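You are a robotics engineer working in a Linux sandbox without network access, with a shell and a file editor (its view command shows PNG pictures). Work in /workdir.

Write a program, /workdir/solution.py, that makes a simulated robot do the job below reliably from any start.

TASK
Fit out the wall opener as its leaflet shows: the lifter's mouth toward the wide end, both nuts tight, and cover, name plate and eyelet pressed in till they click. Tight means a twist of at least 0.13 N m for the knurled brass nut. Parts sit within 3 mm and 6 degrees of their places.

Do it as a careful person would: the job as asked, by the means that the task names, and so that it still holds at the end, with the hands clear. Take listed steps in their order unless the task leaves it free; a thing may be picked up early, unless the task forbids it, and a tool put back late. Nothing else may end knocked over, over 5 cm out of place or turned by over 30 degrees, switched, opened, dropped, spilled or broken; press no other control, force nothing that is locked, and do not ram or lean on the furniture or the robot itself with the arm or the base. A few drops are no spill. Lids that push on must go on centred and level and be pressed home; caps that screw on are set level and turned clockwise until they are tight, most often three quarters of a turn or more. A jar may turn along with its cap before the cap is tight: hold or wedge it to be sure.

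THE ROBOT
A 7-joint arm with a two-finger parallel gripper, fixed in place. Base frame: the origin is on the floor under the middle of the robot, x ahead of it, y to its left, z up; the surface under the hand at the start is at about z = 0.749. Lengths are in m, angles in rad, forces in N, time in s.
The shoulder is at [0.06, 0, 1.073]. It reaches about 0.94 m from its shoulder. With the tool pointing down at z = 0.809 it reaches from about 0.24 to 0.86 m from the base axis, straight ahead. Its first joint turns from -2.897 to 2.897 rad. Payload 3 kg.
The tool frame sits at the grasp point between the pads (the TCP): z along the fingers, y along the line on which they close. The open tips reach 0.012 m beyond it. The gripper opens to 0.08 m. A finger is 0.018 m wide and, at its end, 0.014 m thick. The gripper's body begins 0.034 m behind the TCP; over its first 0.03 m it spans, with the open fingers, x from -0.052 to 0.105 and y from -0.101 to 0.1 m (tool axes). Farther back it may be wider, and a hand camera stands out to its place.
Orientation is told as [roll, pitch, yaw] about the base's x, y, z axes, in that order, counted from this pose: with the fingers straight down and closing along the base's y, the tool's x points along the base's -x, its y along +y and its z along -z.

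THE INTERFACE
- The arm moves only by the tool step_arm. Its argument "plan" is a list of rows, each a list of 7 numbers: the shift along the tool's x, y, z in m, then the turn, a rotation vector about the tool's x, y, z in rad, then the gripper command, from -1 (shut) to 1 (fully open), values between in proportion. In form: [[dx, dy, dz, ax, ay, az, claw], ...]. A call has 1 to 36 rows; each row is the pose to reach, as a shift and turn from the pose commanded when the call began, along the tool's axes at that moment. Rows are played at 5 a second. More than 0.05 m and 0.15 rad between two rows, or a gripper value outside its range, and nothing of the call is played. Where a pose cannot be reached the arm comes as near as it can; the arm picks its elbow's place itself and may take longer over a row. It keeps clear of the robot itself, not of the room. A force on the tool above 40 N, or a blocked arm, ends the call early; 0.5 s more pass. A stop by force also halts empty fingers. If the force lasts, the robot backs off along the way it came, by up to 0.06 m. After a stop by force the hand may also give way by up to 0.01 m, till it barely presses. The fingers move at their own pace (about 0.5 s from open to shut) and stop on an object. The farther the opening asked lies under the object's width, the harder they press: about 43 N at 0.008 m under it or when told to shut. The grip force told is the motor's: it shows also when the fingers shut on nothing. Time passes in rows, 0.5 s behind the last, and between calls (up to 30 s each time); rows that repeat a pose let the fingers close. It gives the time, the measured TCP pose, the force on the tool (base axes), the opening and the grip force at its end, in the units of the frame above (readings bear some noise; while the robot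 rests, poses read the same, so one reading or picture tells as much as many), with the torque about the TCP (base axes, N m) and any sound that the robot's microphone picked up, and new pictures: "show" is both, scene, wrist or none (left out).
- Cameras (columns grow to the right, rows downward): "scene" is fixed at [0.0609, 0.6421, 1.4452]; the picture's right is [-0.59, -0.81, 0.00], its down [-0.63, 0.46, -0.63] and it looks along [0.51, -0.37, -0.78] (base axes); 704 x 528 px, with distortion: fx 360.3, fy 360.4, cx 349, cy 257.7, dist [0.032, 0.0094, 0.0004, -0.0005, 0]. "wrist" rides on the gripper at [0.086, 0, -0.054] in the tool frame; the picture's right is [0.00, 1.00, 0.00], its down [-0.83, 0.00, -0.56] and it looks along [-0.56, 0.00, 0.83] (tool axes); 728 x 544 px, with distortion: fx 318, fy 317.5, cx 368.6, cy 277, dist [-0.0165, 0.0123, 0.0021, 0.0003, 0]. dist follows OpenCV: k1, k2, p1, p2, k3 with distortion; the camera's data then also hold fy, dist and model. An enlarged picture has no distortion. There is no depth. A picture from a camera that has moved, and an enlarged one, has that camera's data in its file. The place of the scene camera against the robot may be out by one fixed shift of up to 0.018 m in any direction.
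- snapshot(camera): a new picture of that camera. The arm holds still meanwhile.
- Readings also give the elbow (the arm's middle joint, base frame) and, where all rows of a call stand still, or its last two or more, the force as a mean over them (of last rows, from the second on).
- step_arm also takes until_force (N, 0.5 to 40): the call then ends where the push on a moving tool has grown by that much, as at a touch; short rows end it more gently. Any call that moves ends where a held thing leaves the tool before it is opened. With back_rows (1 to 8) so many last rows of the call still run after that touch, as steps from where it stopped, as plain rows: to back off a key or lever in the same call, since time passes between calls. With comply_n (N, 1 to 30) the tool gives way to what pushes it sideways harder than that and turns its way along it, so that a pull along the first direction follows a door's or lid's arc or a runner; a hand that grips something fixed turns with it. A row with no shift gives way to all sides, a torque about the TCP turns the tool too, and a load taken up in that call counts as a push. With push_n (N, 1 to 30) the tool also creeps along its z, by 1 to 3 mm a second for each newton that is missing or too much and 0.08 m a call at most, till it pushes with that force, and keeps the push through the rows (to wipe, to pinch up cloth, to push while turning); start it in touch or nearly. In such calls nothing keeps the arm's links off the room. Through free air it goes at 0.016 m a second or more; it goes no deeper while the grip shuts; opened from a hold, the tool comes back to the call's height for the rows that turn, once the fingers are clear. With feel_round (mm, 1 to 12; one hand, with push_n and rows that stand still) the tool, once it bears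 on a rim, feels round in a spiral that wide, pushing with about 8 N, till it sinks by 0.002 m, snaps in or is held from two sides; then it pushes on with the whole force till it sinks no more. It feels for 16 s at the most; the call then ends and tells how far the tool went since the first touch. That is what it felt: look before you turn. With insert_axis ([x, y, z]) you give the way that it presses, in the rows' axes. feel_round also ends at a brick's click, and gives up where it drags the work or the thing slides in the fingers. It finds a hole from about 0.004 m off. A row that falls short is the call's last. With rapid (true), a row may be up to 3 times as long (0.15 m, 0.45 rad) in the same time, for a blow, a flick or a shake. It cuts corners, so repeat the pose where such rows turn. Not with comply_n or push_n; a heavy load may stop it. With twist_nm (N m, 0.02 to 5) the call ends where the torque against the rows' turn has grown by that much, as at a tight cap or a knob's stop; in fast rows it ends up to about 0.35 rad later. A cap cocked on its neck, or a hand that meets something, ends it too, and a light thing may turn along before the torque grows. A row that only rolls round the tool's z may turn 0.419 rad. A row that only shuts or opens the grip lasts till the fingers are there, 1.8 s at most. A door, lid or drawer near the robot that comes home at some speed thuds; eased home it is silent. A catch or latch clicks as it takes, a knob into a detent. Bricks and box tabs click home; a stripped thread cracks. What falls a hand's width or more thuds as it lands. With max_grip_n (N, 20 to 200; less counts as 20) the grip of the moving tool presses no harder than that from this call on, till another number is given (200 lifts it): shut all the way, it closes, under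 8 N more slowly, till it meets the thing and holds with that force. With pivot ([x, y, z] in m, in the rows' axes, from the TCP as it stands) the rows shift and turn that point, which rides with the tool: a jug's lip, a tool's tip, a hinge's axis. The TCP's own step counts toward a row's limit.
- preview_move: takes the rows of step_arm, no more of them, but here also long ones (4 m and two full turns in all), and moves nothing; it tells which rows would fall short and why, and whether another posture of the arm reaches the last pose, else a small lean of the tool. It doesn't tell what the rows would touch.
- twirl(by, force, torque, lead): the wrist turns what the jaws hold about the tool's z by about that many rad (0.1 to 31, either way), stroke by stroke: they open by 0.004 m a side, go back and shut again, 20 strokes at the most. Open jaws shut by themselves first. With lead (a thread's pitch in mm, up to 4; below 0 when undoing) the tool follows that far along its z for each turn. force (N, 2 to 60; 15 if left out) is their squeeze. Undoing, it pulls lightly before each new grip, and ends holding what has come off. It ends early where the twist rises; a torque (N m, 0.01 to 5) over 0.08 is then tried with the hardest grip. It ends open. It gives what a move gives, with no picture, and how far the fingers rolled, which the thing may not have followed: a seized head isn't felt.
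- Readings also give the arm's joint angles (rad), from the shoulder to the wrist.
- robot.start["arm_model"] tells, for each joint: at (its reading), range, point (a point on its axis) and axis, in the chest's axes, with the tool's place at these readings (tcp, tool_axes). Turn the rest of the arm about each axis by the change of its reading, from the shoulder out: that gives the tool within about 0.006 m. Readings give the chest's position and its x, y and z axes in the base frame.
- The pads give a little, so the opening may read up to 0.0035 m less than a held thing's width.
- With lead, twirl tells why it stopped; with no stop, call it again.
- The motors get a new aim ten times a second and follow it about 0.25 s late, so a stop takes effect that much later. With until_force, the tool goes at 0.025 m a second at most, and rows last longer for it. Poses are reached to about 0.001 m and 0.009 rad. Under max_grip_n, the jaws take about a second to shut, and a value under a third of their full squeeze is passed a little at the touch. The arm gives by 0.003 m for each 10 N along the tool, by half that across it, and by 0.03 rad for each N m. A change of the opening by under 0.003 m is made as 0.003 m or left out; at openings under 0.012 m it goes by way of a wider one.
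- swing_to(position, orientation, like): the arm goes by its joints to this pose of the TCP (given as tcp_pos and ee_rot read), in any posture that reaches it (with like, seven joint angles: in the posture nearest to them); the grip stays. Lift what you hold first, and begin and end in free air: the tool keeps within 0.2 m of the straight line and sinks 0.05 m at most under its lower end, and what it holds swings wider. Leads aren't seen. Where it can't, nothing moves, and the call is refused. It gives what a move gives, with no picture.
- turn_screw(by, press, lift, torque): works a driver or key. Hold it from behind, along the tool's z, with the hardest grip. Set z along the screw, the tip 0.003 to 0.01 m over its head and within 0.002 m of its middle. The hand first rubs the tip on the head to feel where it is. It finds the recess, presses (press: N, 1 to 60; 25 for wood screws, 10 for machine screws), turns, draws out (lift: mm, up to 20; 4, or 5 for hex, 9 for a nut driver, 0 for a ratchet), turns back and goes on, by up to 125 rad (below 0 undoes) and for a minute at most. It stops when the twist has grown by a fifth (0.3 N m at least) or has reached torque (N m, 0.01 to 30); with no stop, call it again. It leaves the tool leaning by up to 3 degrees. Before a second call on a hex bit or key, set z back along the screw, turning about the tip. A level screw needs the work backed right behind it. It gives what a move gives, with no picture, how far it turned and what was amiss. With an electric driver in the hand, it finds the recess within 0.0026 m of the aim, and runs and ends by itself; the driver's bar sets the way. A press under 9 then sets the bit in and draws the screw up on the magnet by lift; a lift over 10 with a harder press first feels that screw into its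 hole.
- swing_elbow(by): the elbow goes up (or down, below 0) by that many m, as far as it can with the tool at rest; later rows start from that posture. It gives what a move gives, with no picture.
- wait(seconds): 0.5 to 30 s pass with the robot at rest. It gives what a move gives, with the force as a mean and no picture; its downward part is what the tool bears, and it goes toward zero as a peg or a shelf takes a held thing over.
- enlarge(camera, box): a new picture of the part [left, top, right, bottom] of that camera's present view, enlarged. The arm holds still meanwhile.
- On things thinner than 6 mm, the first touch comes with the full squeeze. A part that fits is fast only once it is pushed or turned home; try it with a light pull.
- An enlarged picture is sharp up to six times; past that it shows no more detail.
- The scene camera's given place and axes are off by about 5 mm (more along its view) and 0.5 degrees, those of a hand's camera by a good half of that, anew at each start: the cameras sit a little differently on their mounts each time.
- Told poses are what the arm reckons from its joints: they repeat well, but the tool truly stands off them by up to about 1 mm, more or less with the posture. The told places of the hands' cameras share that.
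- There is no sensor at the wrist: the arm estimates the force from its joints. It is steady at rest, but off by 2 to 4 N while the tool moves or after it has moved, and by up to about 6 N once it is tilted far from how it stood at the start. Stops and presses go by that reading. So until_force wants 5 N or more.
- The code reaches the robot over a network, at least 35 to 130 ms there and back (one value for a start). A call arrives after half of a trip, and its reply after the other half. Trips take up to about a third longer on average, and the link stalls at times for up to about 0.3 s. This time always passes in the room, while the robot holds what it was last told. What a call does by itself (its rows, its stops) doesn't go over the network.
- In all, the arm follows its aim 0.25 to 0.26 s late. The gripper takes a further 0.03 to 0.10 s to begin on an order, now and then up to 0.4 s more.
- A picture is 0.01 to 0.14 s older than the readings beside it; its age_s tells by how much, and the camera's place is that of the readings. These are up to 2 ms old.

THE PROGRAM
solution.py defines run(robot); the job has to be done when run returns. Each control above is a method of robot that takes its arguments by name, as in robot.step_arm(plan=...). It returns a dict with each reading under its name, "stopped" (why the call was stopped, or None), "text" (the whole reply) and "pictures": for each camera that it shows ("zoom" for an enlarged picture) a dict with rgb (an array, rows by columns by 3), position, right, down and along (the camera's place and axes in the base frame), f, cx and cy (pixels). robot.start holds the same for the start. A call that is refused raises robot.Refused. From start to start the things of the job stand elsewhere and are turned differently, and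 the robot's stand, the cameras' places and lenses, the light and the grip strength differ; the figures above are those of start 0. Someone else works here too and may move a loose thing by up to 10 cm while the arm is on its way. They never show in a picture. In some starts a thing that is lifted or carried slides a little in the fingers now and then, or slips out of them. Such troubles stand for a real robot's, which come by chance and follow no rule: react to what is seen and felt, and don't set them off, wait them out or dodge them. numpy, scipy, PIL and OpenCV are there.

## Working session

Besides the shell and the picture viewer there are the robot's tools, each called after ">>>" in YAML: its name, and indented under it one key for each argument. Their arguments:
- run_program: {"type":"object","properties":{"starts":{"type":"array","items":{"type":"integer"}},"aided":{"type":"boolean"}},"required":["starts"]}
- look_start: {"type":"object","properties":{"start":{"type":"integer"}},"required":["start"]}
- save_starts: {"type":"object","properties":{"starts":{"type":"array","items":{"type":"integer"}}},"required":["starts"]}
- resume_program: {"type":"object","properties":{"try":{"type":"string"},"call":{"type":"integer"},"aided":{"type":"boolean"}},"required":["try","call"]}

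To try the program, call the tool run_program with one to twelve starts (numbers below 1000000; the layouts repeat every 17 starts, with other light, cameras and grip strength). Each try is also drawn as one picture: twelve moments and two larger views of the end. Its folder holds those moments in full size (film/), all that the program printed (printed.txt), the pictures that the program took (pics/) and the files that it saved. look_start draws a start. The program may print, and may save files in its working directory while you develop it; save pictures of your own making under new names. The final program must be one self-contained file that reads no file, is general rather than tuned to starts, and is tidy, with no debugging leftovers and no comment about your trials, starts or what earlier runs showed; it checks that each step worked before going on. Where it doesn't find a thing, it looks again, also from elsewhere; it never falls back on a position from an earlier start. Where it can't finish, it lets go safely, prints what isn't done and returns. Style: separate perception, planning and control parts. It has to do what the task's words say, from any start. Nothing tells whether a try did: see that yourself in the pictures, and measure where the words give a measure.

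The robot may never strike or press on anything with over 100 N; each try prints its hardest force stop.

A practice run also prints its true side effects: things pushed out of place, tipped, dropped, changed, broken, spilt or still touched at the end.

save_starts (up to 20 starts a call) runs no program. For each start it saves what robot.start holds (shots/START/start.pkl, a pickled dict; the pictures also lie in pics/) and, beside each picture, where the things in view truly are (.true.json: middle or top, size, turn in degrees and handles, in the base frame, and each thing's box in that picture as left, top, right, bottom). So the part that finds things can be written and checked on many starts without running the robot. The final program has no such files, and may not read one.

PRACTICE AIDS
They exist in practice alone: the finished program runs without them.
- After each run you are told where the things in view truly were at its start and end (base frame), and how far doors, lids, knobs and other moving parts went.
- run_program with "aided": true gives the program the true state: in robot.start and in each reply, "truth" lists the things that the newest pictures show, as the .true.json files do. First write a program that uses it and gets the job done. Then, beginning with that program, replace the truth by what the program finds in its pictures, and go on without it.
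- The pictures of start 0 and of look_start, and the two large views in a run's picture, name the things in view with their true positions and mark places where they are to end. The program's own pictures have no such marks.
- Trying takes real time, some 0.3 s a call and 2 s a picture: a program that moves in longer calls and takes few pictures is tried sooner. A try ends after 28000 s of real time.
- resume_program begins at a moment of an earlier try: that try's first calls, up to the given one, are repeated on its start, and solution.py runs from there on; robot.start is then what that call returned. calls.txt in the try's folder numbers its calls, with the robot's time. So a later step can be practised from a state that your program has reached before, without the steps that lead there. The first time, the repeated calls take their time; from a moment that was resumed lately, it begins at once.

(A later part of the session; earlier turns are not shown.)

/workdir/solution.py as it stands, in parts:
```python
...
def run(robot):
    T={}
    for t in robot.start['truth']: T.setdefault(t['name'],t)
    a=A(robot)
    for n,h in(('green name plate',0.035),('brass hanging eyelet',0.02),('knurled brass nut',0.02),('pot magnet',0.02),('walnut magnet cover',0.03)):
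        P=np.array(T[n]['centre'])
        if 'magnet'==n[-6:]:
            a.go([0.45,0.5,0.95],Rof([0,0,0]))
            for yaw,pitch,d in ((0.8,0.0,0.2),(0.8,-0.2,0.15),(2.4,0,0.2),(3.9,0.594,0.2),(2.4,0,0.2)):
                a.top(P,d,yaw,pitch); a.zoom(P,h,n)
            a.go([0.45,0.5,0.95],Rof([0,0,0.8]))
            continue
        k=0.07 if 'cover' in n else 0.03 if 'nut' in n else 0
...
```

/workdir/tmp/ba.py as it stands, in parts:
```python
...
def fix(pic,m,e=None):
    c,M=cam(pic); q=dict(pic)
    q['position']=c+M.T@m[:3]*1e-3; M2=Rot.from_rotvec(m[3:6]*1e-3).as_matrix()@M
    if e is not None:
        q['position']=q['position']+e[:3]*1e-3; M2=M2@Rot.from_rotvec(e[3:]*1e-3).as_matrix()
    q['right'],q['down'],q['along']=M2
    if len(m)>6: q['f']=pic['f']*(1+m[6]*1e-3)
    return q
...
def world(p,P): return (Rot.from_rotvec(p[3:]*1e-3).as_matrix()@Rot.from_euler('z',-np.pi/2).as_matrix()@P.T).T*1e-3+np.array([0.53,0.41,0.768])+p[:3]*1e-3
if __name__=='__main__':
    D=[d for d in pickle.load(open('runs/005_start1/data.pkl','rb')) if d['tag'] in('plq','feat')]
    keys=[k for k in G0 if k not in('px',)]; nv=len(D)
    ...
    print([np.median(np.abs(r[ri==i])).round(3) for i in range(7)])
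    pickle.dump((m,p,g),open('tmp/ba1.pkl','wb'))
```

View /workdir/tmp/a.png

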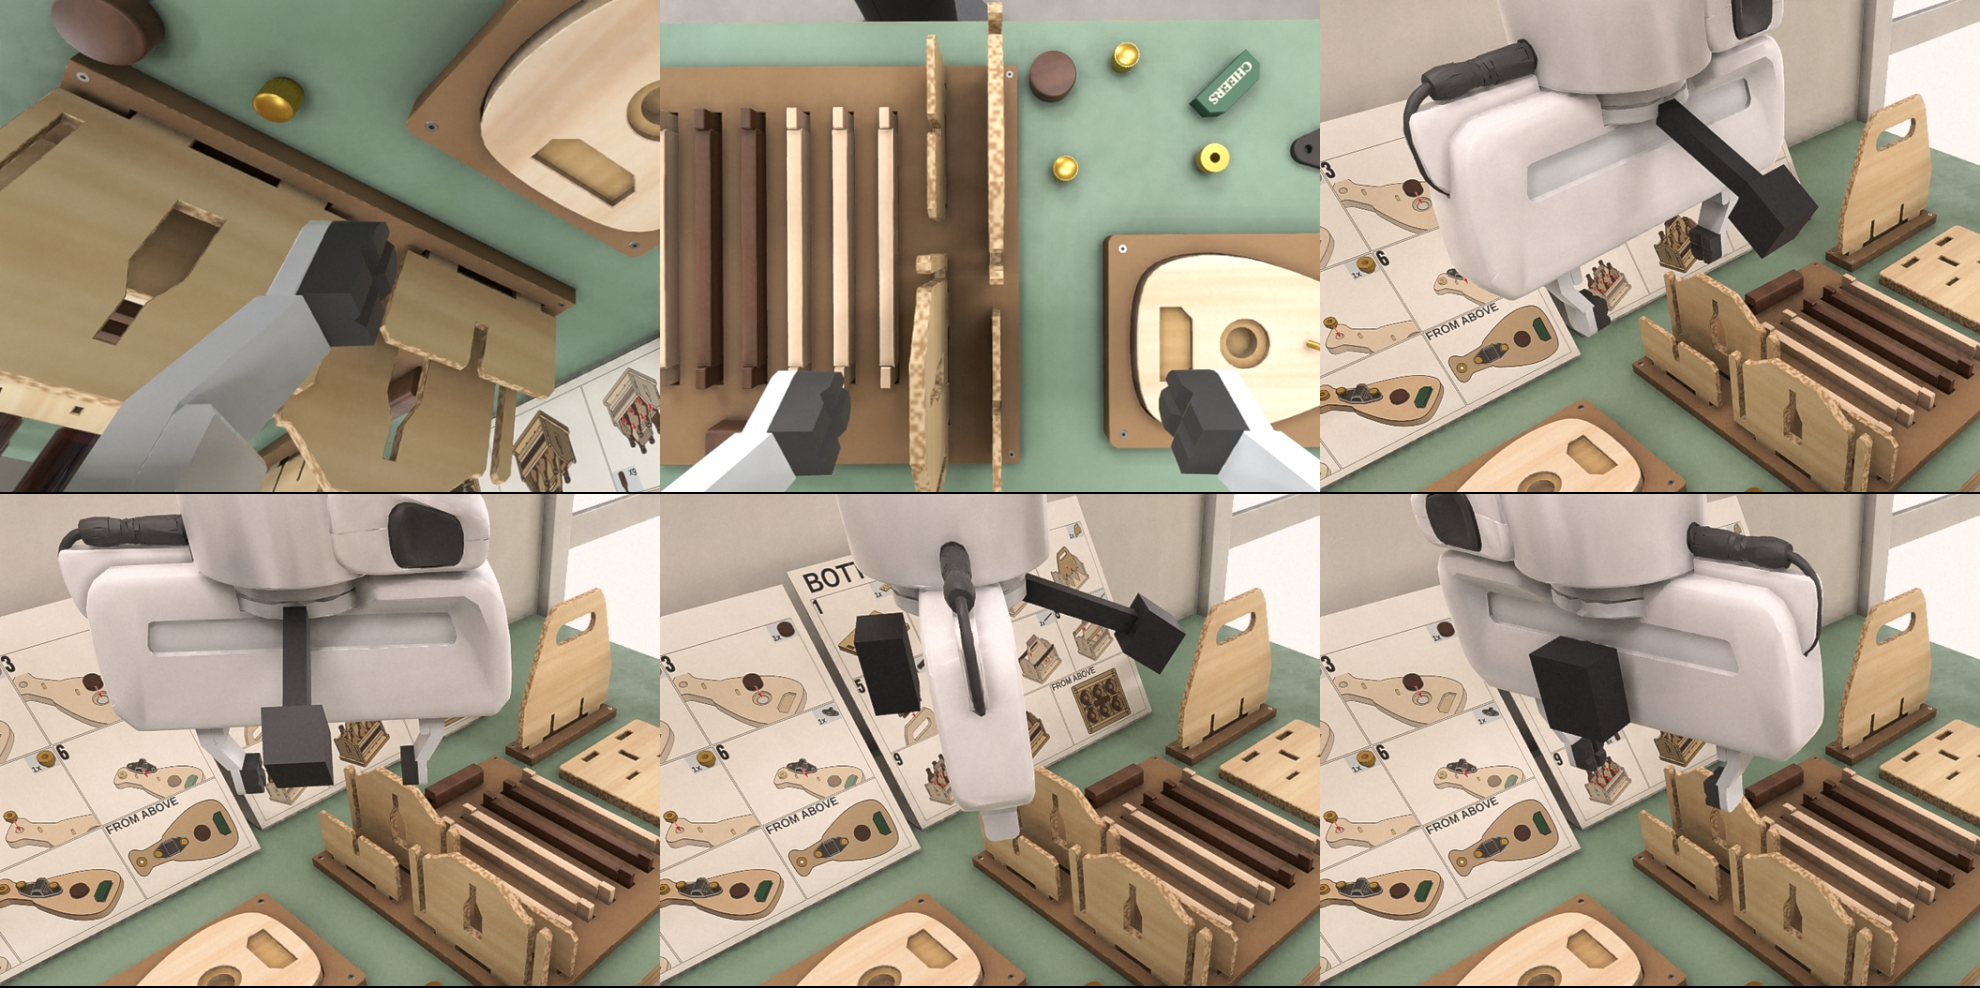

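```bash
cd /workdir; mkdir -p src; cat > src/a_geometry.py <<'E'
import itertools
from dataclasses import dataclass

import cv2
import numpy as np
from scipy.spatial import ConvexHull
from scipy.spatial.transform import Rotation

MM = 1e-3
DEG = np.pi / 180


# ======================================================================================
# Geometry: poses are 4 x 4 matrices
# ======================================================================================

def pose_of(position=(0, 0, 0), yaw=0.0, pitch=0.0, roll=0.0):
    pose = np.eye(4)
    pose[:3, :3] = Rotation.from_euler("xyz", [roll, pitch, yaw]).as_matrix()
    pose[:3, 3] = position
    return pose


def twist_pose(twist):
    """The pose given by a shift and a rotation vector."""
    pose = np.eye(4)
    pose[:3, :3] = Rotation.from_rotvec(twist[3:6]).as_matrix()
    pose[:3, 3] = twist[:3]
    return pose


def twist_of(pose):
    return np.r_[pose[:3, 3], Rotation.from_matrix(pose[:3, :3]).as_rotvec()]


def inverse(pose):
    result = np.eye(4)
    result[:3, :3] = pose[:3, :3].T
    result[:3, 3] = -pose[:3, :3].T @ pose[:3, 3]
    return result


def apply(pose, points):
    return np.asarray(points) @ pose[:3, :3].T + pose[:3, 3]


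def shifted(pose, shift):
    result = pose.copy()
    result[:3, 3] += shift
    return result


def raised(pose, height):
    return shifted(pose, (0, 0, height))


def yaw_of(pose):
    return np.arctan2(-pose[0, 1], pose[1, 1])


def tilt_of(pose):
    return np.arccos(np.clip(pose[2, 2], -1, 1))


def wrap(angle):
    return (angle + np.pi) % (2 * np.pi) - np.pi


def unit(vectors):
    return vectors / (np.linalg.norm(vectors, axis=-1, keepdims=True) + 1e-12)


def flat_distance(a, b):
    return np.linalg.norm(a[:2, 3] - b[:2, 3])


def circle(radius, x=0.0, sides=36):
    angles = np.arange(sides) * 2 * np.pi / sides
    return np.c_[x + radius * np.cos(angles), radius * np.sin(angles)]


def at_height(outline, z):
    return np.c_[outline, np.full(len(outline), z)]


def mirrored(half):
    """The anticlockwise outline whose half at y > 0 is given, from +x to -x."""
    half = np.array(half, float)
    return np.vstack([half, half[::-1] * [1, -1]])


def along_segment(a, b, spacing):
    count = max(1, round(np.linalg.norm(b - a) / spacing))
    return a + ((np.arange(count) + 0.5) / count)[:, None] * (b - a)


class Solid:
    """A convex body, from its corners in mm: face planes and points along its edges."""

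    def __init__(self, *corners, crease=30 * DEG, spacing=1.5 * MM):
        hull = ConvexHull(np.vstack(corners) * MM)
        self.corners = hull.points[hull.vertices]
        self.planes = np.unique(hull.equations.round(7), axis=0)
        rows = []
        for face, (simplex, neighbours) in enumerate(zip(hull.simplices, hull.neighbors)):
            for k, other in enumerate(neighbours):
                n1, n2 = hull.equations[face, :3], hull.equations[other, :3]
                if other > face and n1 @ n2 < 0.9999:
                    a, b = hull.points[np.delete(simplex, k)]
                    rows += [np.r_[p, unit(b - a), n1, n2] for p in along_segment(a, b, spacing)]
        self.points, self.tangents, self.normals1, self.normals2 = np.hsplit(np.array(rows), 4)
        self.sharp = (self.normals1 * self.normals2).sum(1) < np.cos(crease)

    def edges(self, eye):
        """Rows of point, tangent and polarity for the silhouette and the creases facing the eye."""
        front1 = ((eye - self.points) * self.normals1).sum(1) > 0
        front2 = ((eye - self.points) * self.normals2).sum(1) > 0
        seen = (front1 != front2) | (front1 & self.sharp)
        return np.c_[self.points[seen], self.tangents[seen], np.zeros(seen.sum())]

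    def hides(self, points, eye, margin):
        """Which of the points lie behind or in this body, grown by the margin."""
        outside = points @ self.planes[:, :3].T + self.planes[:, 3] - margin
        rate = (eye - points) @ self.planes[:, :3].T
        crossing = -outside / np.where(np.abs(rate) < 1e-12, 1e-12, rate)
        enter = np.where(rate < 0, crossing, 0).max(1)
        leave = np.where(rate >= 0, crossing, 1).min(1)
        return np.maximum(enter, 0) < leave


def rim(outline, z, polarity, spacing=1.5):
    """Edge rows of a level, anticlockwise outline in mm; polarity 1 means darker inside."""
    rows = []
    corners = at_height(outline, z)
    for a, b in zip(corners, np.roll(corners, -1, 0)):
        rows += [np.r_[p * MM, unit(b - a), polarity] for p in along_segment(a, b, spacing)]
    return np.array(rows)


class Shape:
    """What a thing looks like: convex bodies and the rims on its upper faces."""

    def __init__(self, solids, rims=()):
        self.solids = solids
        self.rims = np.vstack([np.empty((0, 7)), *rims])

    def edges(self, eye):
        rows = [self.rims[self.rims[:, 2] < eye[2]]] + [solid.edges(eye) for solid in self.solids]
        rows = np.vstack(rows)
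        return rows[~self.hides(rows[:, :3], eye, -0.1 * MM)]

    def hides(self, points, eye, margin):
        hidden = np.zeros(len(points), bool)
        for solid in self.solids:
            hidden |= solid.hides(points, eye, margin)
        return hidden


def turned(*profile, x=0.0, **options):
    """A round body from (radius, height) pairs in mm."""
    return Solid(*[at_height(circle(radius, x), z) for radius, z in profile], **options)


def prism(outline, bottom, top, **options):
    return Solid(at_height(outline, bottom), at_height(outline, top), **options)


def block(xs, ys, zs):
    return Solid(np.array(list(itertools.product(xs, ys, zs)), float))

E
cat > src/c_view.py <<'E'

# ======================================================================================
# Perception: pictures and model fitting
# ======================================================================================

class View:
    """A picture with its camera. `mount` is the camera's true pose within its told pose."""

    def __init__(self, picture, mount=np.eye(4), blockers=()):
        self.rgb = np.ascontiguousarray(picture["rgb"])
        self.focal = np.array([picture["f"], picture.get("fy", picture["f"])])
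        self.centre = np.array([picture["cx"], picture["cy"]])
        self.distortion = picture.get("dist")
        self.told = np.eye(4)
        axes = np.c_[picture["right"], picture["down"], picture["along"]]
        self.told[:3, :3] = Rotation.from_matrix(axes).as_matrix()
        self.told[:3, 3] = picture["position"]
        self.pose = self.told @ mount
        self.blockers = list(blockers)
        self.smooth = cv2.GaussianBlur(self.rgb.astype(np.float32), (0, 0), 0.8)

    def pixels(self, local):
        """Pixels of points given in the camera's frame."""
        xy = local[..., :2] / np.maximum(local[..., 2:], 1e-3)
        if self.distortion is not None:
            k1, k2, p1, p2, k3 = self.distortion
            x, y = np.clip(xy[..., 0], -2.5, 2.5), np.clip(xy[..., 1], -2.5, 2.5)
            r = x * x + y * y
            gain = 1 + r * (k1 + r * (k2 + r * k3))
            xy = np.stack([x * gain + 2 * p1 * x * y + p2 * (r + 2 * x * x),
                           y * gain + 2 * p2 * x * y + p1 * (r + 2 * y * y)], -1)
        return self.centre + self.focal * xy

    def project(self, points):
        return self.pixels(apply(inverse(self.pose), points))

    def inside(self, pixels, border=2):
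        size = np.array(self.rgb.shape[1::-1])
        return ((pixels >= border) & (pixels < size - 1 - border)).all(-1)

    def blocked(self, points, camera=None):
        eye = (self.pose if camera is None else camera)[:3, 3]
        hidden = np.zeros(len(points), bool)
        for shape, pose in self.blockers:
            back = inverse(pose)
            hidden |= shape.hides(apply(back, points), apply(back, eye), 0.6 * MM)
        return hidden

    def edges(self, shape, local):
        """The visible edge rows of a shape whose pose in the camera's frame is `local`,
        with their pixels, their normals in the picture and the size of a pixel there."""
        rows = shape.edges(inverse(local)[:3, 3])
        points = apply(local, rows[:, :3])
        pixels = self.pixels(points)
        ahead = self.pixels(apply(local, rows[:, :3] + 0.1 * MM * rows[:, 3:6])) - pixels
        keep = self.inside(pixels) & ~self.blocked(apply(self.pose, points))
        keep &= np.linalg.norm(ahead, axis=1) > 0.025 * MM * self.focal[0] / points[:, 2]
        normals = unit(np.c_[-ahead[:, 1], ahead[:, 0]])
        return rows[keep], pixels[keep], normals[keep], points[keep, 2] / self.focal[0]


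def sample(image, pixels):
    grid = np.asarray(pixels, np.float32)
    return cv2.remap(image, grid[..., 0], grid[..., 1], cv2.INTER_LINEAR,
                     borderMode=cv2.BORDER_REPLICATE)


def edge_field(image, sigma, knee=0.035):
    """Per pixel, the doubled direction of the colour edge there, with a length from 0 to 1."""
    levels = cv2.GaussianBlur(np.log(image.astype(np.float32) + 20), (0, 0), sigma)
    gx = cv2.Sobel(levels, cv2.CV_32F, 1, 0, scale=sigma / 8)
    gy = cv2.Sobel(levels, cv2.CV_32F, 0, 1, scale=sigma / 8)
    xx, yy, xy = (gx * gx).mean(2), (gy * gy).mean(2), (gx * gy).mean(2)
    return np.dstack([xx - yy, 2 * xy]) / (xx + yy + knee ** 2)[..., None]


def doubled(normals):
    return np.c_[normals[:, 0] ** 2 - normals[:, 1] ** 2, 2 * normals[:, 0] * normals[:, 1]]


def find_edges(view, pixels, normals, polarity, reach):
    """The offset in pixels of the best edge along each normal, and whether there is one."""
    offsets = np.arange(-reach - 1, reach + 2)
    lines = pixels[:, None] + normals[:, None] * offsets[:, None]
    across = np.c_[normals[:, 1], -normals[:, 0]][:, None]
    profile = np.mean([sample(view.smooth, lines + k * across) for k in range(-2, 3)], 0)
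    slope = (profile[:, 2:] - profile[:, :-2]) / 2
    strength = np.linalg.norm(slope, axis=2) * (polarity[:, None] * slope.sum(2) >= 0)
    peak = (strength[:, 1:-1] >= strength[:, :-2]) & (strength[:, 1:-1] > strength[:, 2:])
    merit = strength[:, 1:-1] * peak * np.exp(-(offsets[2:-2] / reach) ** 2)
    best = merit.argmax(1) + 1
    before, top, after = (strength[np.arange(len(best)), best + k] for k in (-1, 0, 1))
    fraction = np.clip(0.5 * (before - after) / np.minimum(before - 2 * top + after, -1e-6), -1, 1)
    return best - reach + fraction, (merit.max(1) > 0) & (top > 1.5 + 0.01 * profile.mean((1, 2)))


def fit_edges(views, shape, local_pose, spread, reaches):
    """Fit parameters so that the shape's edges lie on those of the pictures.

    local_pose(parameters, view) is the shape's pose in that camera's frame; the parameters
    are expected within `spread` of zero. Returns them and the share of edges that agree."""
    spread = np.asarray(spread, float)
    free = np.diag(spread)[spread > 0]
    scaled, support = np.zeros(len(free)), 0.0
    for reach in reaches:
        matches, expected = [], 0
        for view in views:
            rows, pixels, normals, size = view.edges(shape, local_pose(scaled @ free, view))
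            if len(rows):
                span = max(2, round(reach / np.median(size)))
                offset, found = find_edges(view, pixels, normals, rows[:, 6], span)
                target = (pixels * normals).sum(1) + offset
                matches.append((view, rows[found, :3], normals[found], target[found], size[found]))
                expected += len(rows)
        if sum(len(match[1]) for match in matches) < 8:
            return scaled @ free, 0.0

        def misses(values):
            return np.concatenate([
                ((view.pixels(apply(local_pose(values @ free, view), points)) * normals).sum(1)
                 - target) * size for view, points, normals, target, size in matches])

        noise = np.hypot(0.08 * MM, 0.25 * np.concatenate([match[4] for match in matches]))
        miss = misses(scaled)
        slopes = np.array([(misses(scaled + 0.01 * step) - miss) / 0.01
                           for step in np.eye(len(free))]).T
        change = np.zeros(len(free))
        for width in np.array([1, 0.6, 0.4, 0.3, 0.25, 0.25]) * reach:
            weight = 0.25 / noise ** 2 / (1 + ((miss + slopes @ change) / width) ** 2) ** 2
            weighted = slopes.T * weight
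            change = -np.linalg.solve(weighted @ slopes + np.eye(len(free)),
                                      weighted @ miss + scaled)
        scaled = scaled + change
        support = (np.abs(miss + slopes @ change) < 2.5 * noise).sum() / expected
    return scaled @ free, support


FINE_REACHES = np.array([1.2, 0.8, 0.5, 0.4, 0.35]) * MM


def fit_pose(views, shape, pose, spread, reaches=FINE_REACHES):
    """Refine a pose; `spread` tells how freely it may shift and turn along its own axes."""
    twist, support = fit_edges(views, shape, lambda t, v: inverse(v.pose) @ pose @ twist_pose(t),
                               spread, reaches)
    return pose @ twist_pose(twist), support


def search_pose(view, shape, poses, shifts, grain):
    """Of all the poses, each moved by all the shifts, the one whose edges match best."""
    depth = apply(inverse(view.pose), poses[0][:3, 3])[2]
    field = edge_field(view.rgb, max(0.8, 0.5 * grain * view.focal[0] / depth))
    best = (-1.0, poses[0])
    for pose in poses:
        rows, _, normals, _ = view.edges(shape, inverse(view.pose) @ pose)
        if len(rows) < 8:
            continue
        step = max(1, len(rows) // 150)
        pixels = view.project(apply(pose, rows[::step, :3]) + shifts[:, None])
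        agreement = (sample(field, pixels) * doubled(normals[::step])).sum(2)
        scores = (agreement * view.inside(pixels)).mean(1)
        if scores.max() > best[0]:
            best = (scores.max(), shifted(pose, shifts[scores.argmax()]))
    return best[1], best[0]


def shift_grid(axes, spans, grain):
    """All shifts along the given axes, up to their spans, in steps of the grain."""
    steps = [np.arange(-round(span / grain), round(span / grain) + 1) * grain for span in spans]
    return np.array(list(itertools.product(*steps))) @ np.array(axes, float)

E
cat > tmp/dims.py <<'E'
import sys; sys.path.insert(0,'tmp')
exec(open('src/a_geometry.py').read()); exec(open('src/c_view.py').read())
import pickle; from grid import grid
m=pickle.load(open('tmp/ba1.pkl','rb'))[0]
mount=twist_pose(np.r_[m[:3],-m[3:6]]*1e-3)
def draw(v,shape,pose,col=(0,0,255),im=None):
    im=v.rgb[...,::-1].copy() if im is None else im
    rows,px,n,s=v.edges(shape,inverse(v.pose)@pose)
    for p in px: cv2.circle(im,tuple(np.round(p*16).astype(int)),20,col,-1,cv2.LINE_AA,4)
    return im
PL=mirrored([(13,30),(-3.6,30),(-13,20.6)])
LB=np.vstack([circle(12,36,24),circle(12,-36,24),[(13,21),(13,-21),(-13,21),(-13,-21)]])
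hood=np.array([(12.5,4),(12.5,24),(0,24),(-9,19),(-13,10),(-13,4)])
S={'pot magnet':Shape([turned((12.5,0),(12.5,9),(11.5,10))]),
'walnut magnet cover':Shape([turned((20,0),(20,14.5),(19.5,15.5),(18.5,16),crease=1.2)]),
'green name plate':Shape([prism(PL,0,14)]),
'brass hanging eyelet':Shape([turned((7,0),(7,8)),turned((12,8),(12,16))],[rim(circle(4.4,0,24),16,1)]),
'knurled brass nut':Shape([turned((9.5,0),(10.1,2),(10.1,15),(7,16.3),(3,17))]),
'lif':Shape([prism(LB,0,4),Solid(*[np.c_[hood[:,0],np.full(6,y),hood[:,1]] for y in(-20,20)])],[rim(circle(3.6,x,16),4,0) for x in(-36,36)])}
PO={'pot magnet':(0.563,0.623,0),'walnut magnet cover':(0.303,0.205,0),'green name plate':(0.313,0.357,-136),'brass hanging eyelet':(0.375,0.341,0),'knurled brass nut':(0.288,0.267,0),'lif':(0.364,0.464,94)}
D=pickle.load(open('runs/006_start1/data.pkl','rb'))+pickle.load(open('runs/005_start1/data.pkl','rb'))
if __name__=='__main__':
  out=[]
  for n in sys.argv[1:]:
    n=[k for k in S if n in k][0]; sh=S[n]
    V=[View(d['pic'],mount) for d in D if d['tag']==n]
    for v in V:
        p=pose_of([*PO[n][:2],0.74],PO[n][2]*DEG)
        p,sc=search_pose(v,sh,[p],shift_grid(np.eye(3)[:2],(4*MM,4*MM),0.5*MM),0.5*MM)
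        p,su=fit_pose([v],sh,p,[2*MM,2*MM,2*MM,0,0,0.03 if PO[n][2] else 0])
        print(n,(p[:3,3]*1e3).round(2),round(yaw_of(p)/DEG,2),round(sc,2),round(su,2))
        out.append(draw(v,sh,p))
  grid(out,'tmp/a.png',3)
E
python3 tmp/dims.py plate eyelet nut
```

```text
green name plate [312.89 356.2  738.8 ] -135.9 0.72 0.84
green name plate [313.49 355.71 738.64] -136.0 0.63 0.72
green name plate [314.05 355.89 738.67] -136.05 0.72 0.7
green name plate [313.48 355.83 738.83] -135.95 0.68 0.83
brass hanging eyelet [375.95 340.19 740.15] -0.0 0.97 1.0
brass hanging eyelet [376.08 339.87 739.82] -0.0 0.89 0.98
brass hanging eyelet [376.33 339.86 739.76] -0.0 0.89 1.0
brass hanging eyelet [375.47 340.26 740.05] -0.0 0.91 0.98
walnut magnet cover [302.85 204.1  737.56] -0.0 0.82 1.0
walnut magnet cover [303.18 204.45 737.36] -0.0 0.69 0.76
walnut magnet cover [303.56 204.47 736.95] -0.0 0.7 0.84
walnut magnet cover [299.93 203.9  740.01] -0.0 0.08 0.13
```

View /workdir/tmp/a.png

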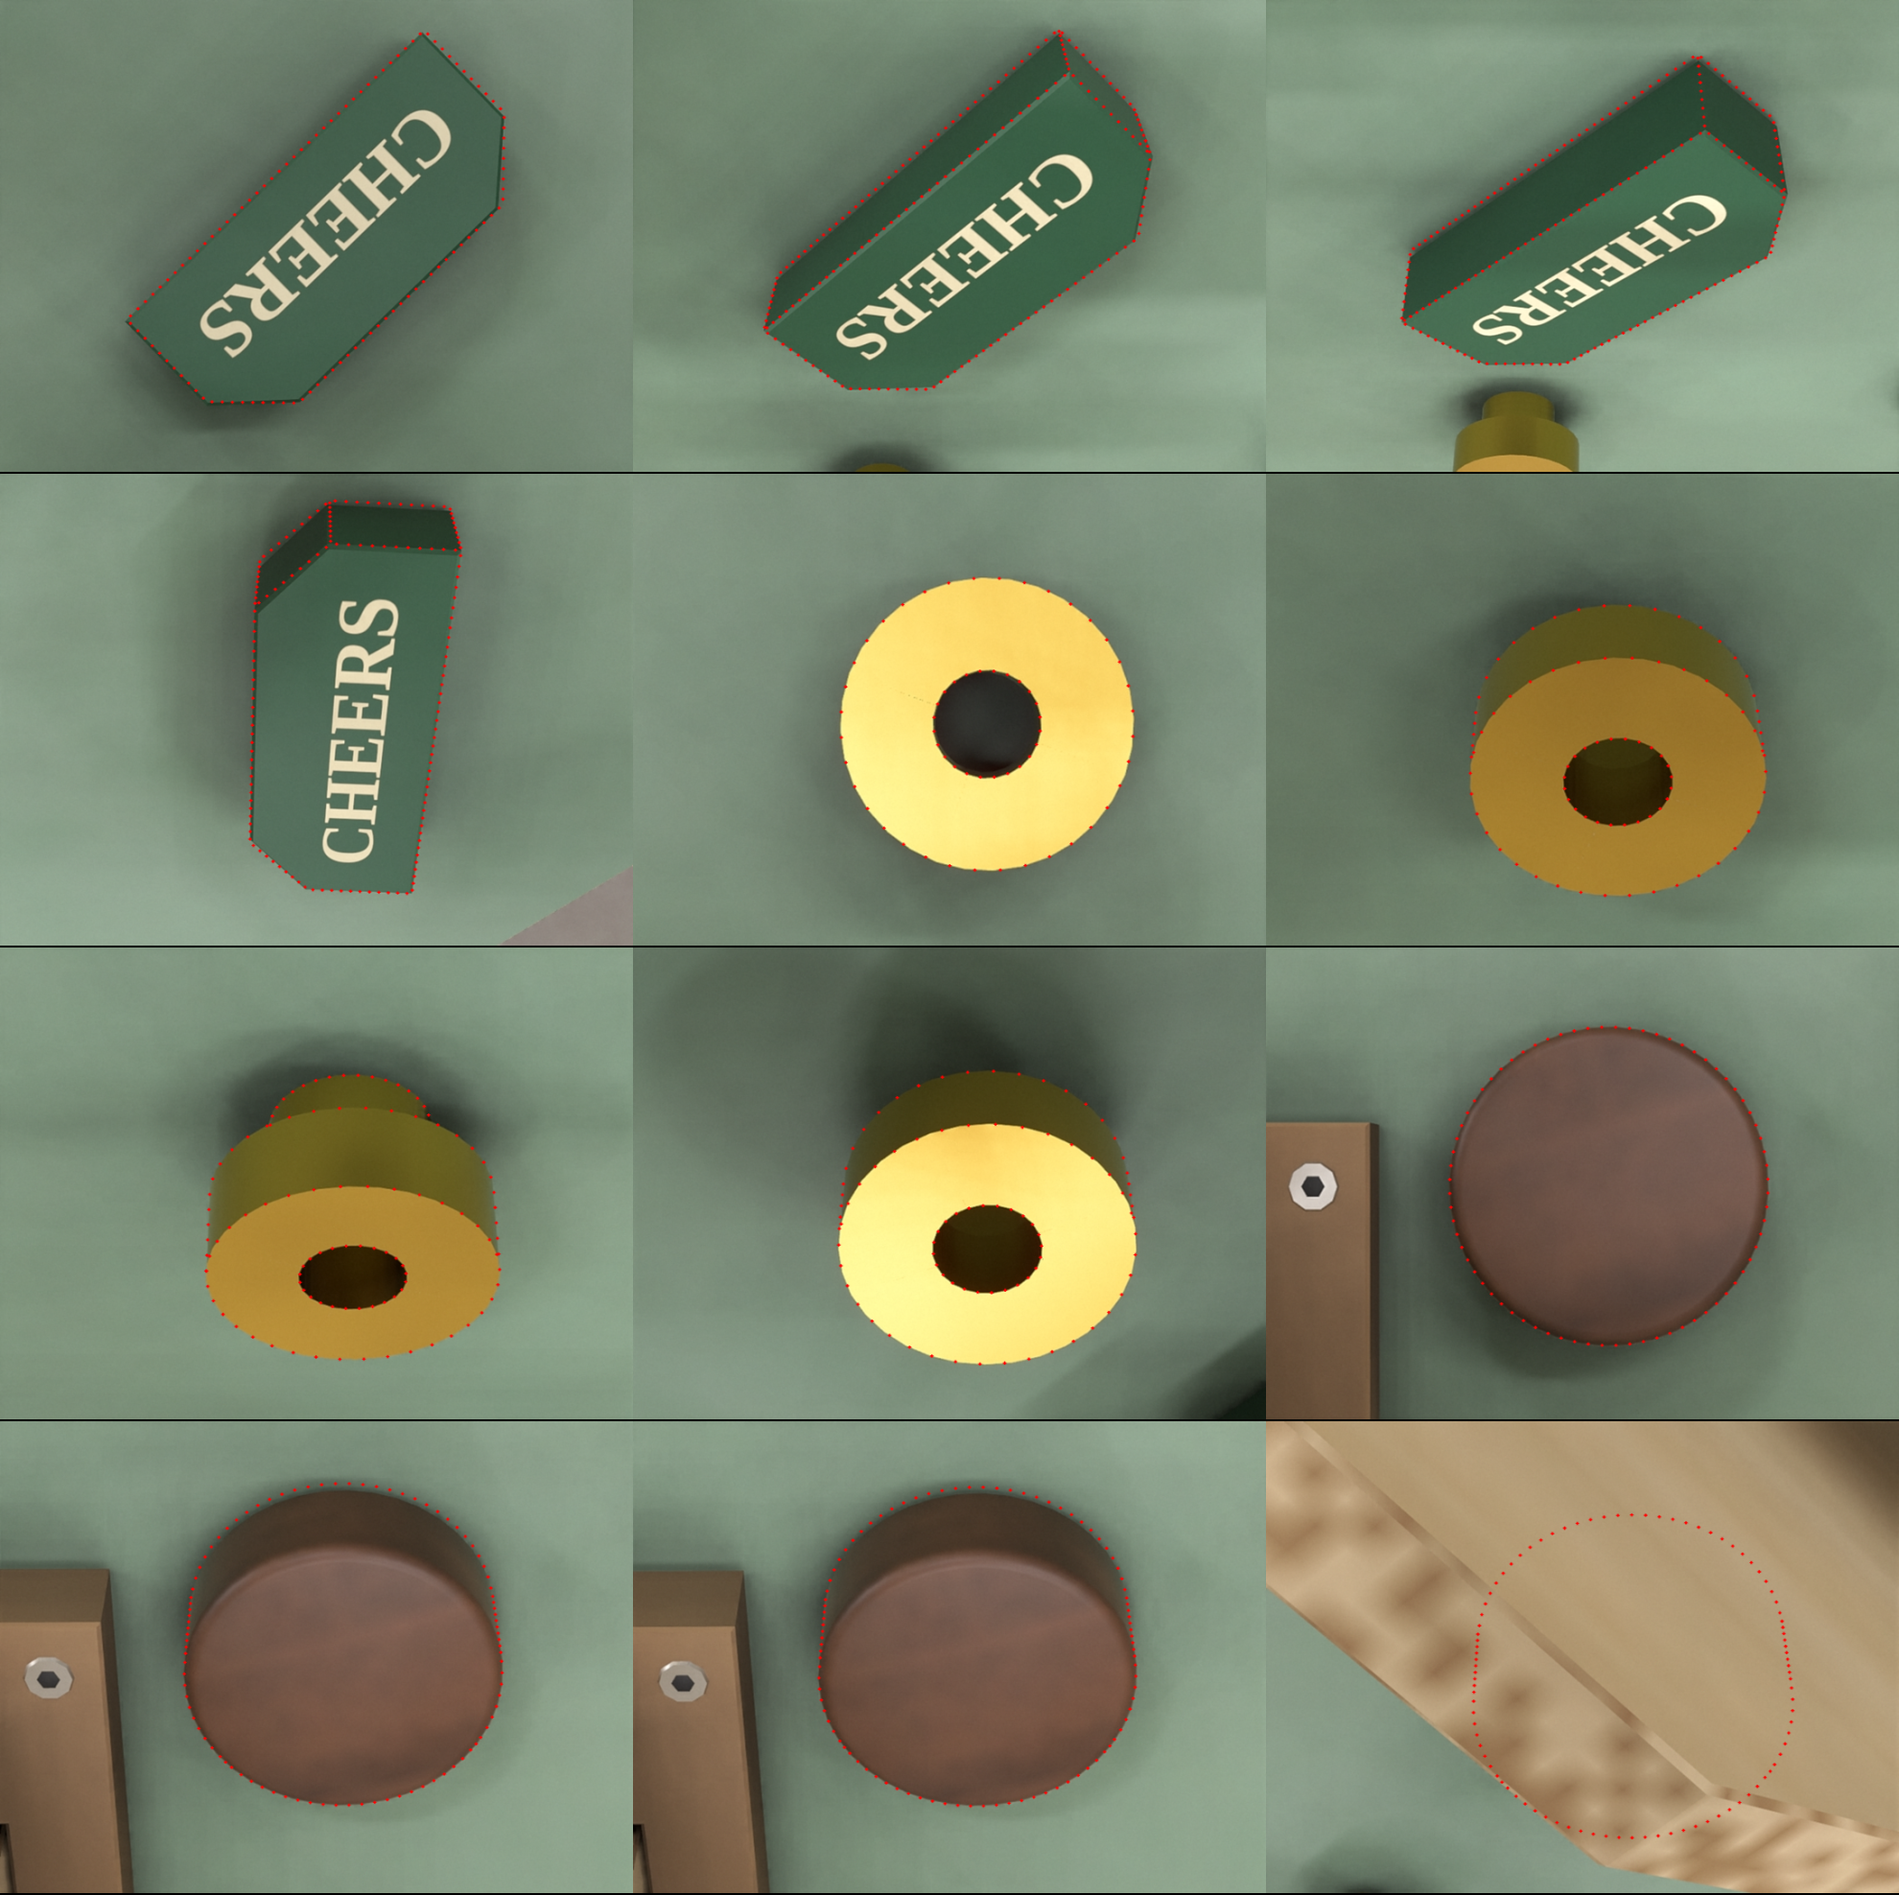

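```bash
cd /workdir; cat > tmp/dims2.py <<'E'
import sys; sys.path.insert(0,'tmp')
from dims import *
def inset(o,d):
    e=unit(np.roll(o,-1,0)-o); n=np.c_[-e[:,1],e[:,0]]; m=np.roll(n,1,0)
    return o+d*(n+m)/(1+(n*m).sum(1))[:,None]
def bev(o,z0,z1,b0,b1,**k): return Solid(at_height(inset(o,b0),z0),at_height(o,z0+b0),at_height(o,z1-b1),at_height(inset(o,b1),z1),**k)
def lbase(r,w,x):
    o=np.vstack([circle(r,36,24),circle(r,-36,24),[(x,w),(x,-w),(-x,w),(-x,-w)]]); return o[ConvexHull(o).vertices]
def mk(n,d):
    if n=='green name plate': return Shape([bev(mirrored([(13,30),(-13+d[0],30),(-13,30-d[0])]),0,14,d[1],d[2])])
    if n=='walnut magnet cover': return Shape([turned((20-d[0],0),(20,d[0]),(20,16-d[1]),(20-0.3*d[1],16-0.3*d[1]),(20-d[1],16),crease=1.2)])
    if n=='pot magnet': return Shape([turned((12.5-d[0],0),(12.5,d[0]),(12.5,10-d[1]),(12.5-d[1],10))])
    if n=='knurled brass nut': return Shape([turned((d[0],0),(d[1],d[2]),(d[1],d[3]),(7,d[4]),(3,17))])
    if n=='lif':
        h=np.array([(d[5],4),(d[5],24),(d[6],24),(d[7],d[8]),(d[9],d[10]),(d[9],4)])
        return Shape([bev(lbase(d[0],d[1],d[2]),0,d[3],d[4],d[4]),Solid(*[np.c_[h[:,0],np.full(6,y),h[:,1]] for y in(-d[11],d[11])])],[rim(circle(d[12],x,16),d[3]-d[13],0) for x in(-36,36)])
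D0={'green name plate':[9.4,0.6,0.6],'walnut magnet cover':[1,1.5],'pot magnet':[0.6,1],'knurled brass nut':[9.5,10.1,2,15,16.3],'lif':[12,21,14,4,0.6,12,0,-9,19,-13,10,19.5,3.6,0.5]}
def cost(n,d,V,P):
    sh=mk(n,d); c=[]
    for i,v in enumerate(V):
        P[i],_=fit_pose([v],sh,P[i],[2*MM,2*MM,0.3*MM,0,0,0.03 if PO[n][2] else 0],[0.5*MM])
        P[i][2,3]=0.74
        P[i],_=fit_pose([v],sh,P[i],[2*MM,2*MM,0.3*MM,0,0,0.03 if PO[n][2] else 0],[0.5*MM])
        rows,px,nr,s=v.edges(sh,inverse(v.pose)@P[i])
        o,f=find_edges(v,px,nr,rows[:,6],max(2,round(0.6*MM/np.median(s))))
        c.append(np.mean(np.where(f,np.minimum(np.abs(o*s)/MM,0.4),0.4))+0.02*((P[i][2,3]-0.74)/MM)**2)
    return np.mean(c)
if __name__=='__main__':
  out=[]
  for n in sys.argv[1:]:
    n=[k for k in D0 if k.startswith(n)][0]; d=list(D0[n]); V=[];P=[]
    for v in [View(x['pic'],mount) for x in D if x['tag']==n]:
        p=pose_of([*PO[n][:2],0.74],PO[n][2]*DEG)
        p,sc=search_pose(v,mk(n,d),[p],shift_grid(np.eye(3)[:2],(3*MM,3*MM),0.5*MM),0.5*MM)
        if sc>0.3: V.append(v);P.append(fit_pose([v],mk(n,d),p,[2*MM,2*MM,0,0,0,0.03 if PO[n][2] else 0])[0])
    best=cost(n,d,V,P)
    for step in (0.8,0.4,0.2,0.1):
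        for k in range(len(d)):
            for sg in (1,-1):
                while True:
                    e=list(d); e[k]+=sg*step
                    if abs(e[k])<0.05 and n!='lif': break
                    c=cost(n,e,V,[p.copy() for p in P])
                    if c<best-1e-4: best,d=c,e
                    else: break
    print(n,np.round(d,2).tolist(),best)
    for v,p in zip(V,P):
        p,su=fit_pose([v],mk(n,d),p,[2*MM,2*MM,2*MM,0,0,0.03 if PO[n][2] else 0])
        print('   ',(p[:3,3]*1e3).round(2),round(yaw_of(p)/DEG,2),round(su,2))
        if n in('lif','pot magnet','knurled brass nut'): out.append(draw(v,mk(n,d),p))
  grid(out[:16],'tmp/a.png',4,480,360)
E
time python3 tmp/dims2.py green walnut pot knurled lif
```

```text
green name plate [9.3, 0.8, 0.6] 0.12026677945135403
    [313.17 355.91 739.89] -135.91 0.9
    [313.35 355.71 739.43] -135.97 0.91
    [313.73 355.98 739.39] -136.05 0.78
    [313.53 355.79 739.49] -135.94 0.85
walnut magnet cover [2.3, 2.3] 0.09791861516578455
    [302.85 204.1  738.33] -0.0 1.0
    [301.49 204.43 739.86] -0.0 0.84
    [301.4  204.46 739.83] -0.0 0.8
pot magnet [1.5, 1.1] 0.07550101013344028
    [562.9  621.79 739.35] -0.0 0.92
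    [563.4  621.37 739.45] -0.0 0.97
    [563.41 621.13 739.57] -0.0 0.92
    [563.58 621.69 739.99] -0.0 1.0
    [563.72 621.33 739.77] -0.0 0.92
knurled brass nut [9.5, 10.4, 3.0, 15.2, 16.3] 0.11485374588164748
    [287.97 266.44 739.73] -0.0 0.83
    [287.98 266.6  739.96] -0.0 0.88
    [287.04 266.29 740.17] -0.0 0.88
    [286.19 267.51 737.34] -0.0 0.71
lif [12.1, 21.0, 13.8, 4.5, 0.7, 12.1, 0.5, -8.8, 19.0, -13.7, 10.8, 19.5, 3.6, 0.5] 0.19630678759630044
    [363.54 463.51 742.63] 94.67 0.65
    [363.79 464.1  743.61] 94.3 0.67
    [364.89 463.92 739.63] 93.76 0.56
    [363.26 463.02 740.77] 93.34 0.56
    [363.86 462.98 740.64] 94.23 0.77
    [364.46 462.82 740.91] 95.28 0.52
    [362.43 463.53 739.61] 93.66 0.5
    [363.94 464.21 739.81] 94.76 0.6
real	0m13.764s
user	0m13.669s
sys	0m0.300s
```

View /workdir/tmp/a.png

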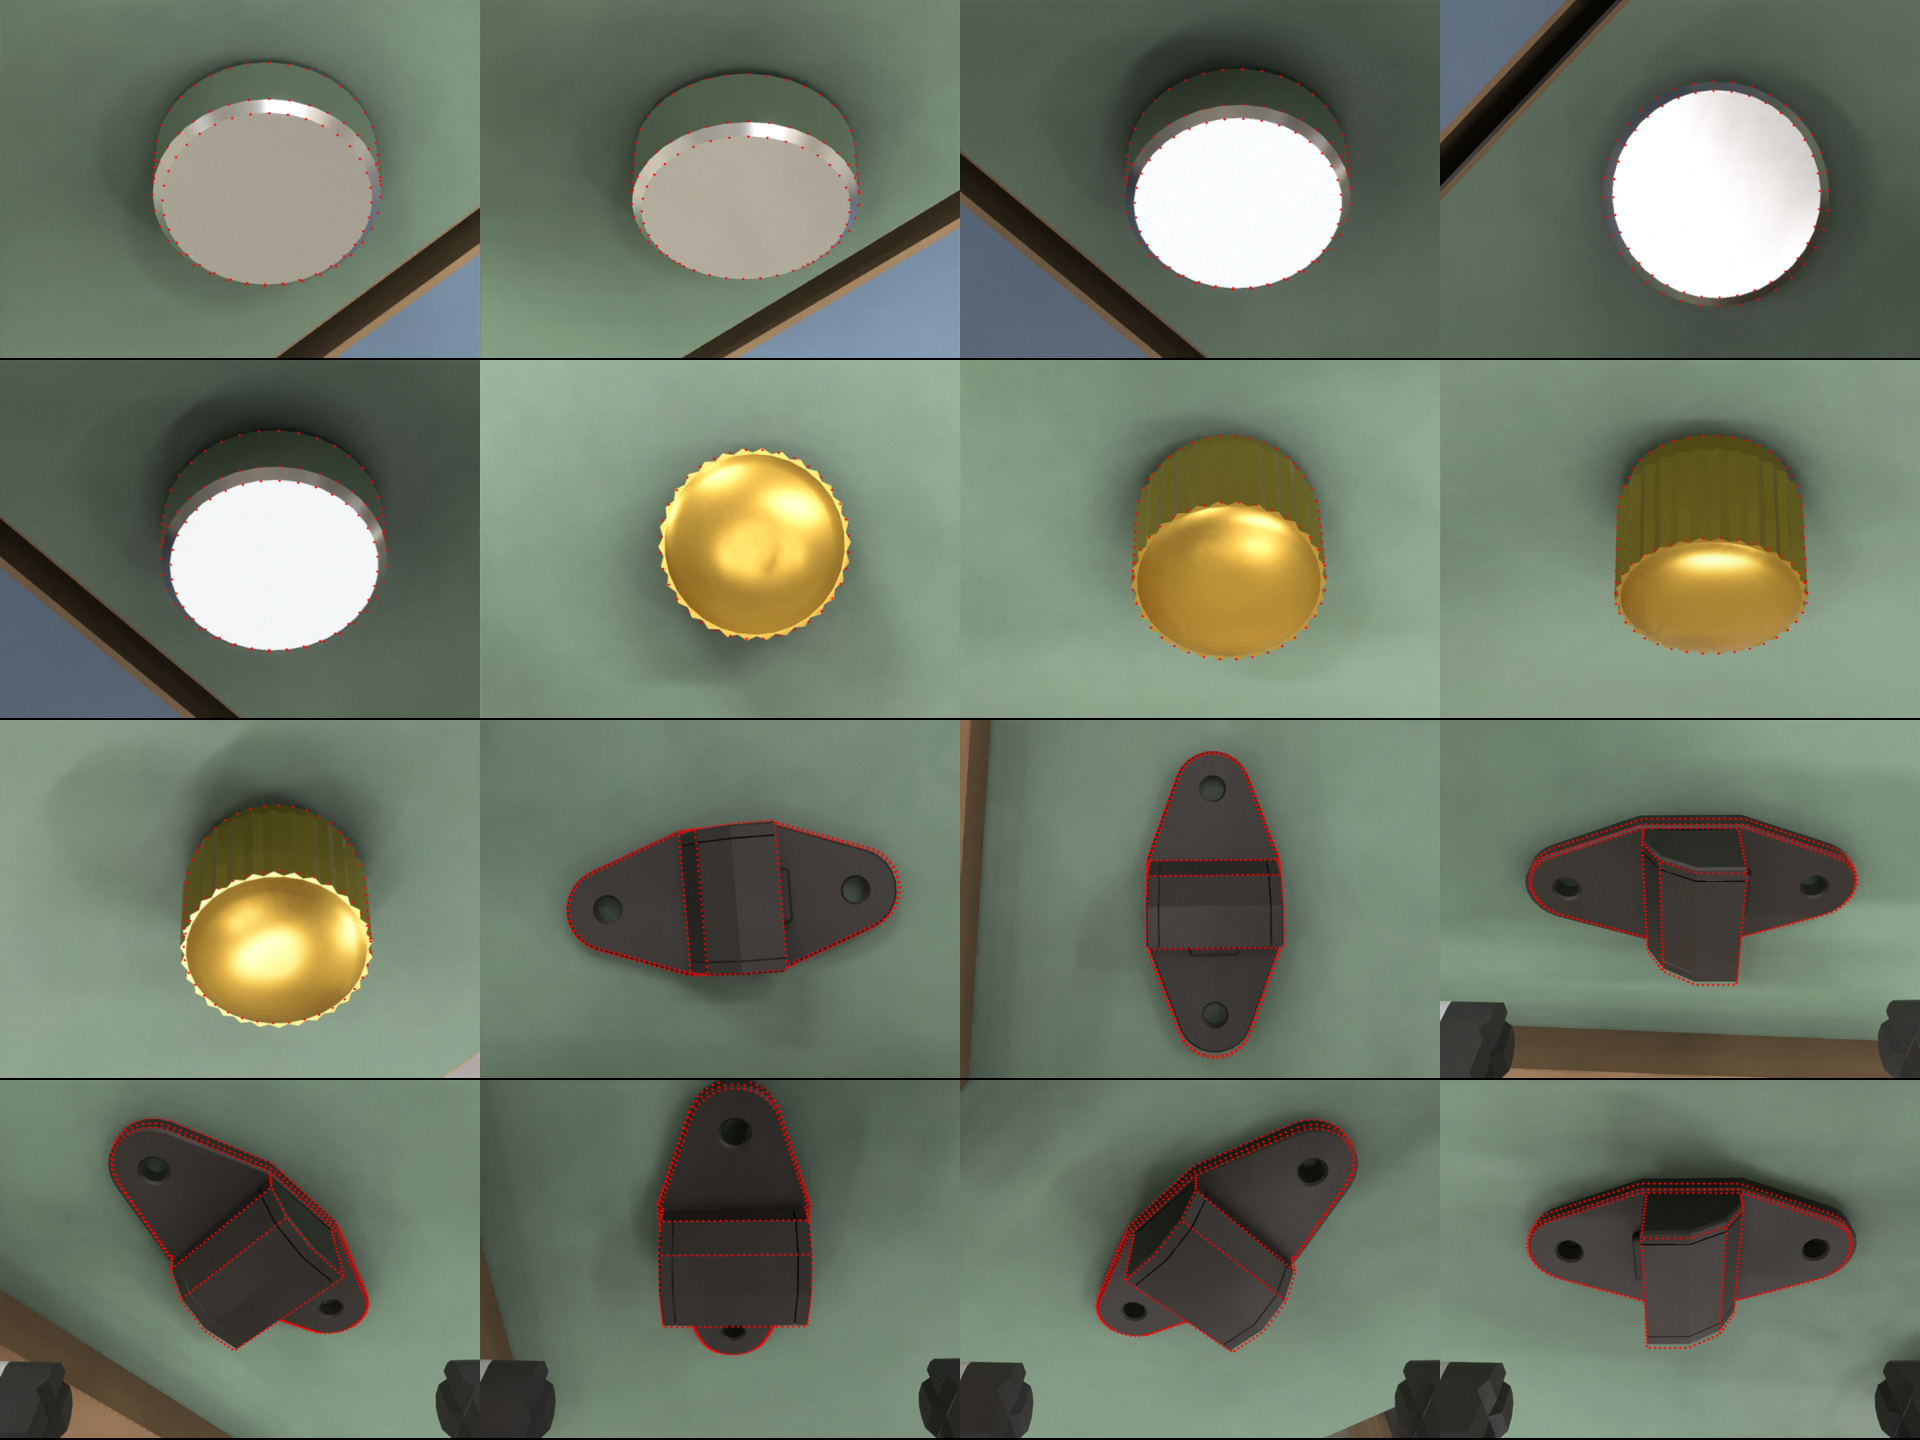

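```bash
cd /workdir; cat > tmp/dims3.py <<'E'
import sys; sys.path.insert(0,'tmp')
from dims2 import *
def mk(n,d):
    if n=='walnut magnet cover': return Shape([turned((d[2]-d[0],0),(d[2],d[0]),(d[2],d[3]-d[1]),(d[2]-0.3*d[1],d[3]-0.3*d[1]),(d[2]-d[1],d[3]),crease=1.2)])
    if n=='lif':
        h=np.array([(d[5],3),(d[5],d[14]),(d[6],d[14]),(d[7],d[8]),(d[9],d[10]),(d[9],3)])
        hh=h+np.array([(-1,0),(-1,-1),(0,-1),(0.7,-0.7),(1,0),(1,0)])*d[15]
        return Shape([bev(lbase(d[0],d[1],d[2]),0,d[3],d[13],d[4],crease=2),Solid(*[np.c_[k[:,0],np.full(6,s*y),k[:,1]] for k,y in((hh,d[11]),(h,d[11]-d[15])) for s in(-1,1)],crease=2)],[rim(circle(d[12],x,16),d[3],0) for x in(-36,36)])
D0={'walnut magnet cover':[1,1.5,19.9,16],'lif':[12,21,13,4,0.6,12,0,-9,19,-13,10,20,3.6,0.6,23.6,0.6]}
def cost(n,d,V,P):
    sh=mk(n,d); c=[]
    P,_=fit_pose(V,sh,P,[2*MM,2*MM,0,0,0,0.03 if PO[n][2] else 0],[0.6*MM])
    for i,v in enumerate(V):
        p,_=fit_pose([v],sh,P,[0.03*MM,0.03*MM,0.03*MM,0,0,0],[0.6*MM])
        rows,px,nr,s=v.edges(sh,inverse(v.pose)@p)
        o,f=find_edges(v,px,nr,rows[:,6],max(2,round(1.2*MM/np.median(s))))
        c.append(np.mean(np.where(f,np.minimum(np.abs(o*s)/MM,0.8),0.8)))
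    return np.mean(c),P
out=[]
for n in D0:
    d=list(D0[n]); V=[View(x['pic'],mount) for x in D if x['tag']==n]
    if n!='lif': V=V[:3]
    P=pose_of([0.364,0.4632,0.74],94*DEG) if n=='lif' else pose_of([0.30285,0.2041,0.74])
    best,P=cost(n,d,V,P)
    for step in (0.8,0.4,0.4,0.2,0.2,0.1):
        for k in range(len(d)):
            for sg in (1,-1):
                while True:
                    e=list(d); e[k]+=sg*step
                    try: c,p=cost(n,e,V,P)
                    except Exception: break
                    if c<best-1e-4: best,d,P=c,e,p
                    else: break
    print(n,np.round(d,2).tolist(),best,P[:3,3])
    for v in V:
        p,su=fit_pose([v],mk(n,d),P,[2*MM,2*MM,2*MM,0,0,0.03 if PO[n][2] else 0])
        print('   ',(p[:3,3]*1e3).round(2),round(yaw_of(p)/DEG,2),round(su,2))
        out.append(draw(v,mk(n,d),P))
grid(out[:16],'tmp/a.png',4,480,360)
E
time python3 tmp/dims3.py
```

```text
walnut magnet cover [-0.3, 3.8, 19.9, 15.6] 0.1445055703807665 [0.30283981 0.20434086 0.74      ]
    [302.84 204.08 741.49] -0.0 1.0
    [303.34 204.43 739.16] -0.0 0.76
    [303.45 204.5  738.97] -0.0 0.77
lif [12.1, 21.2, 13.5, 4.8, 0.1, 13.0, 1.9, -7.4, 19.0, -12.9, 11.1, 20.0, 3.6, -0.0, 23.4, 0.7] 0.11955714800829886 [0.36381087 0.46300659 0.74      ]
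    [363.77 463.   739.97] 94.28 0.98
    [363.81 463.15 739.82] 94.31 0.97
    [364.07 463.08 739.96] 94.24 0.9
    [363.82 463.09 739.91] 94.21 0.94
    [363.82 463.2  739.71] 94.25 0.84
    [363.87 462.79 740.09] 94.3 0.98
    [363.79 462.87 739.91] 94.28 0.93
    [363.67 462.92 739.81] 94.36 0.91
real	0m13.647s
user	0m13.666s
sys	0m0.176s
```

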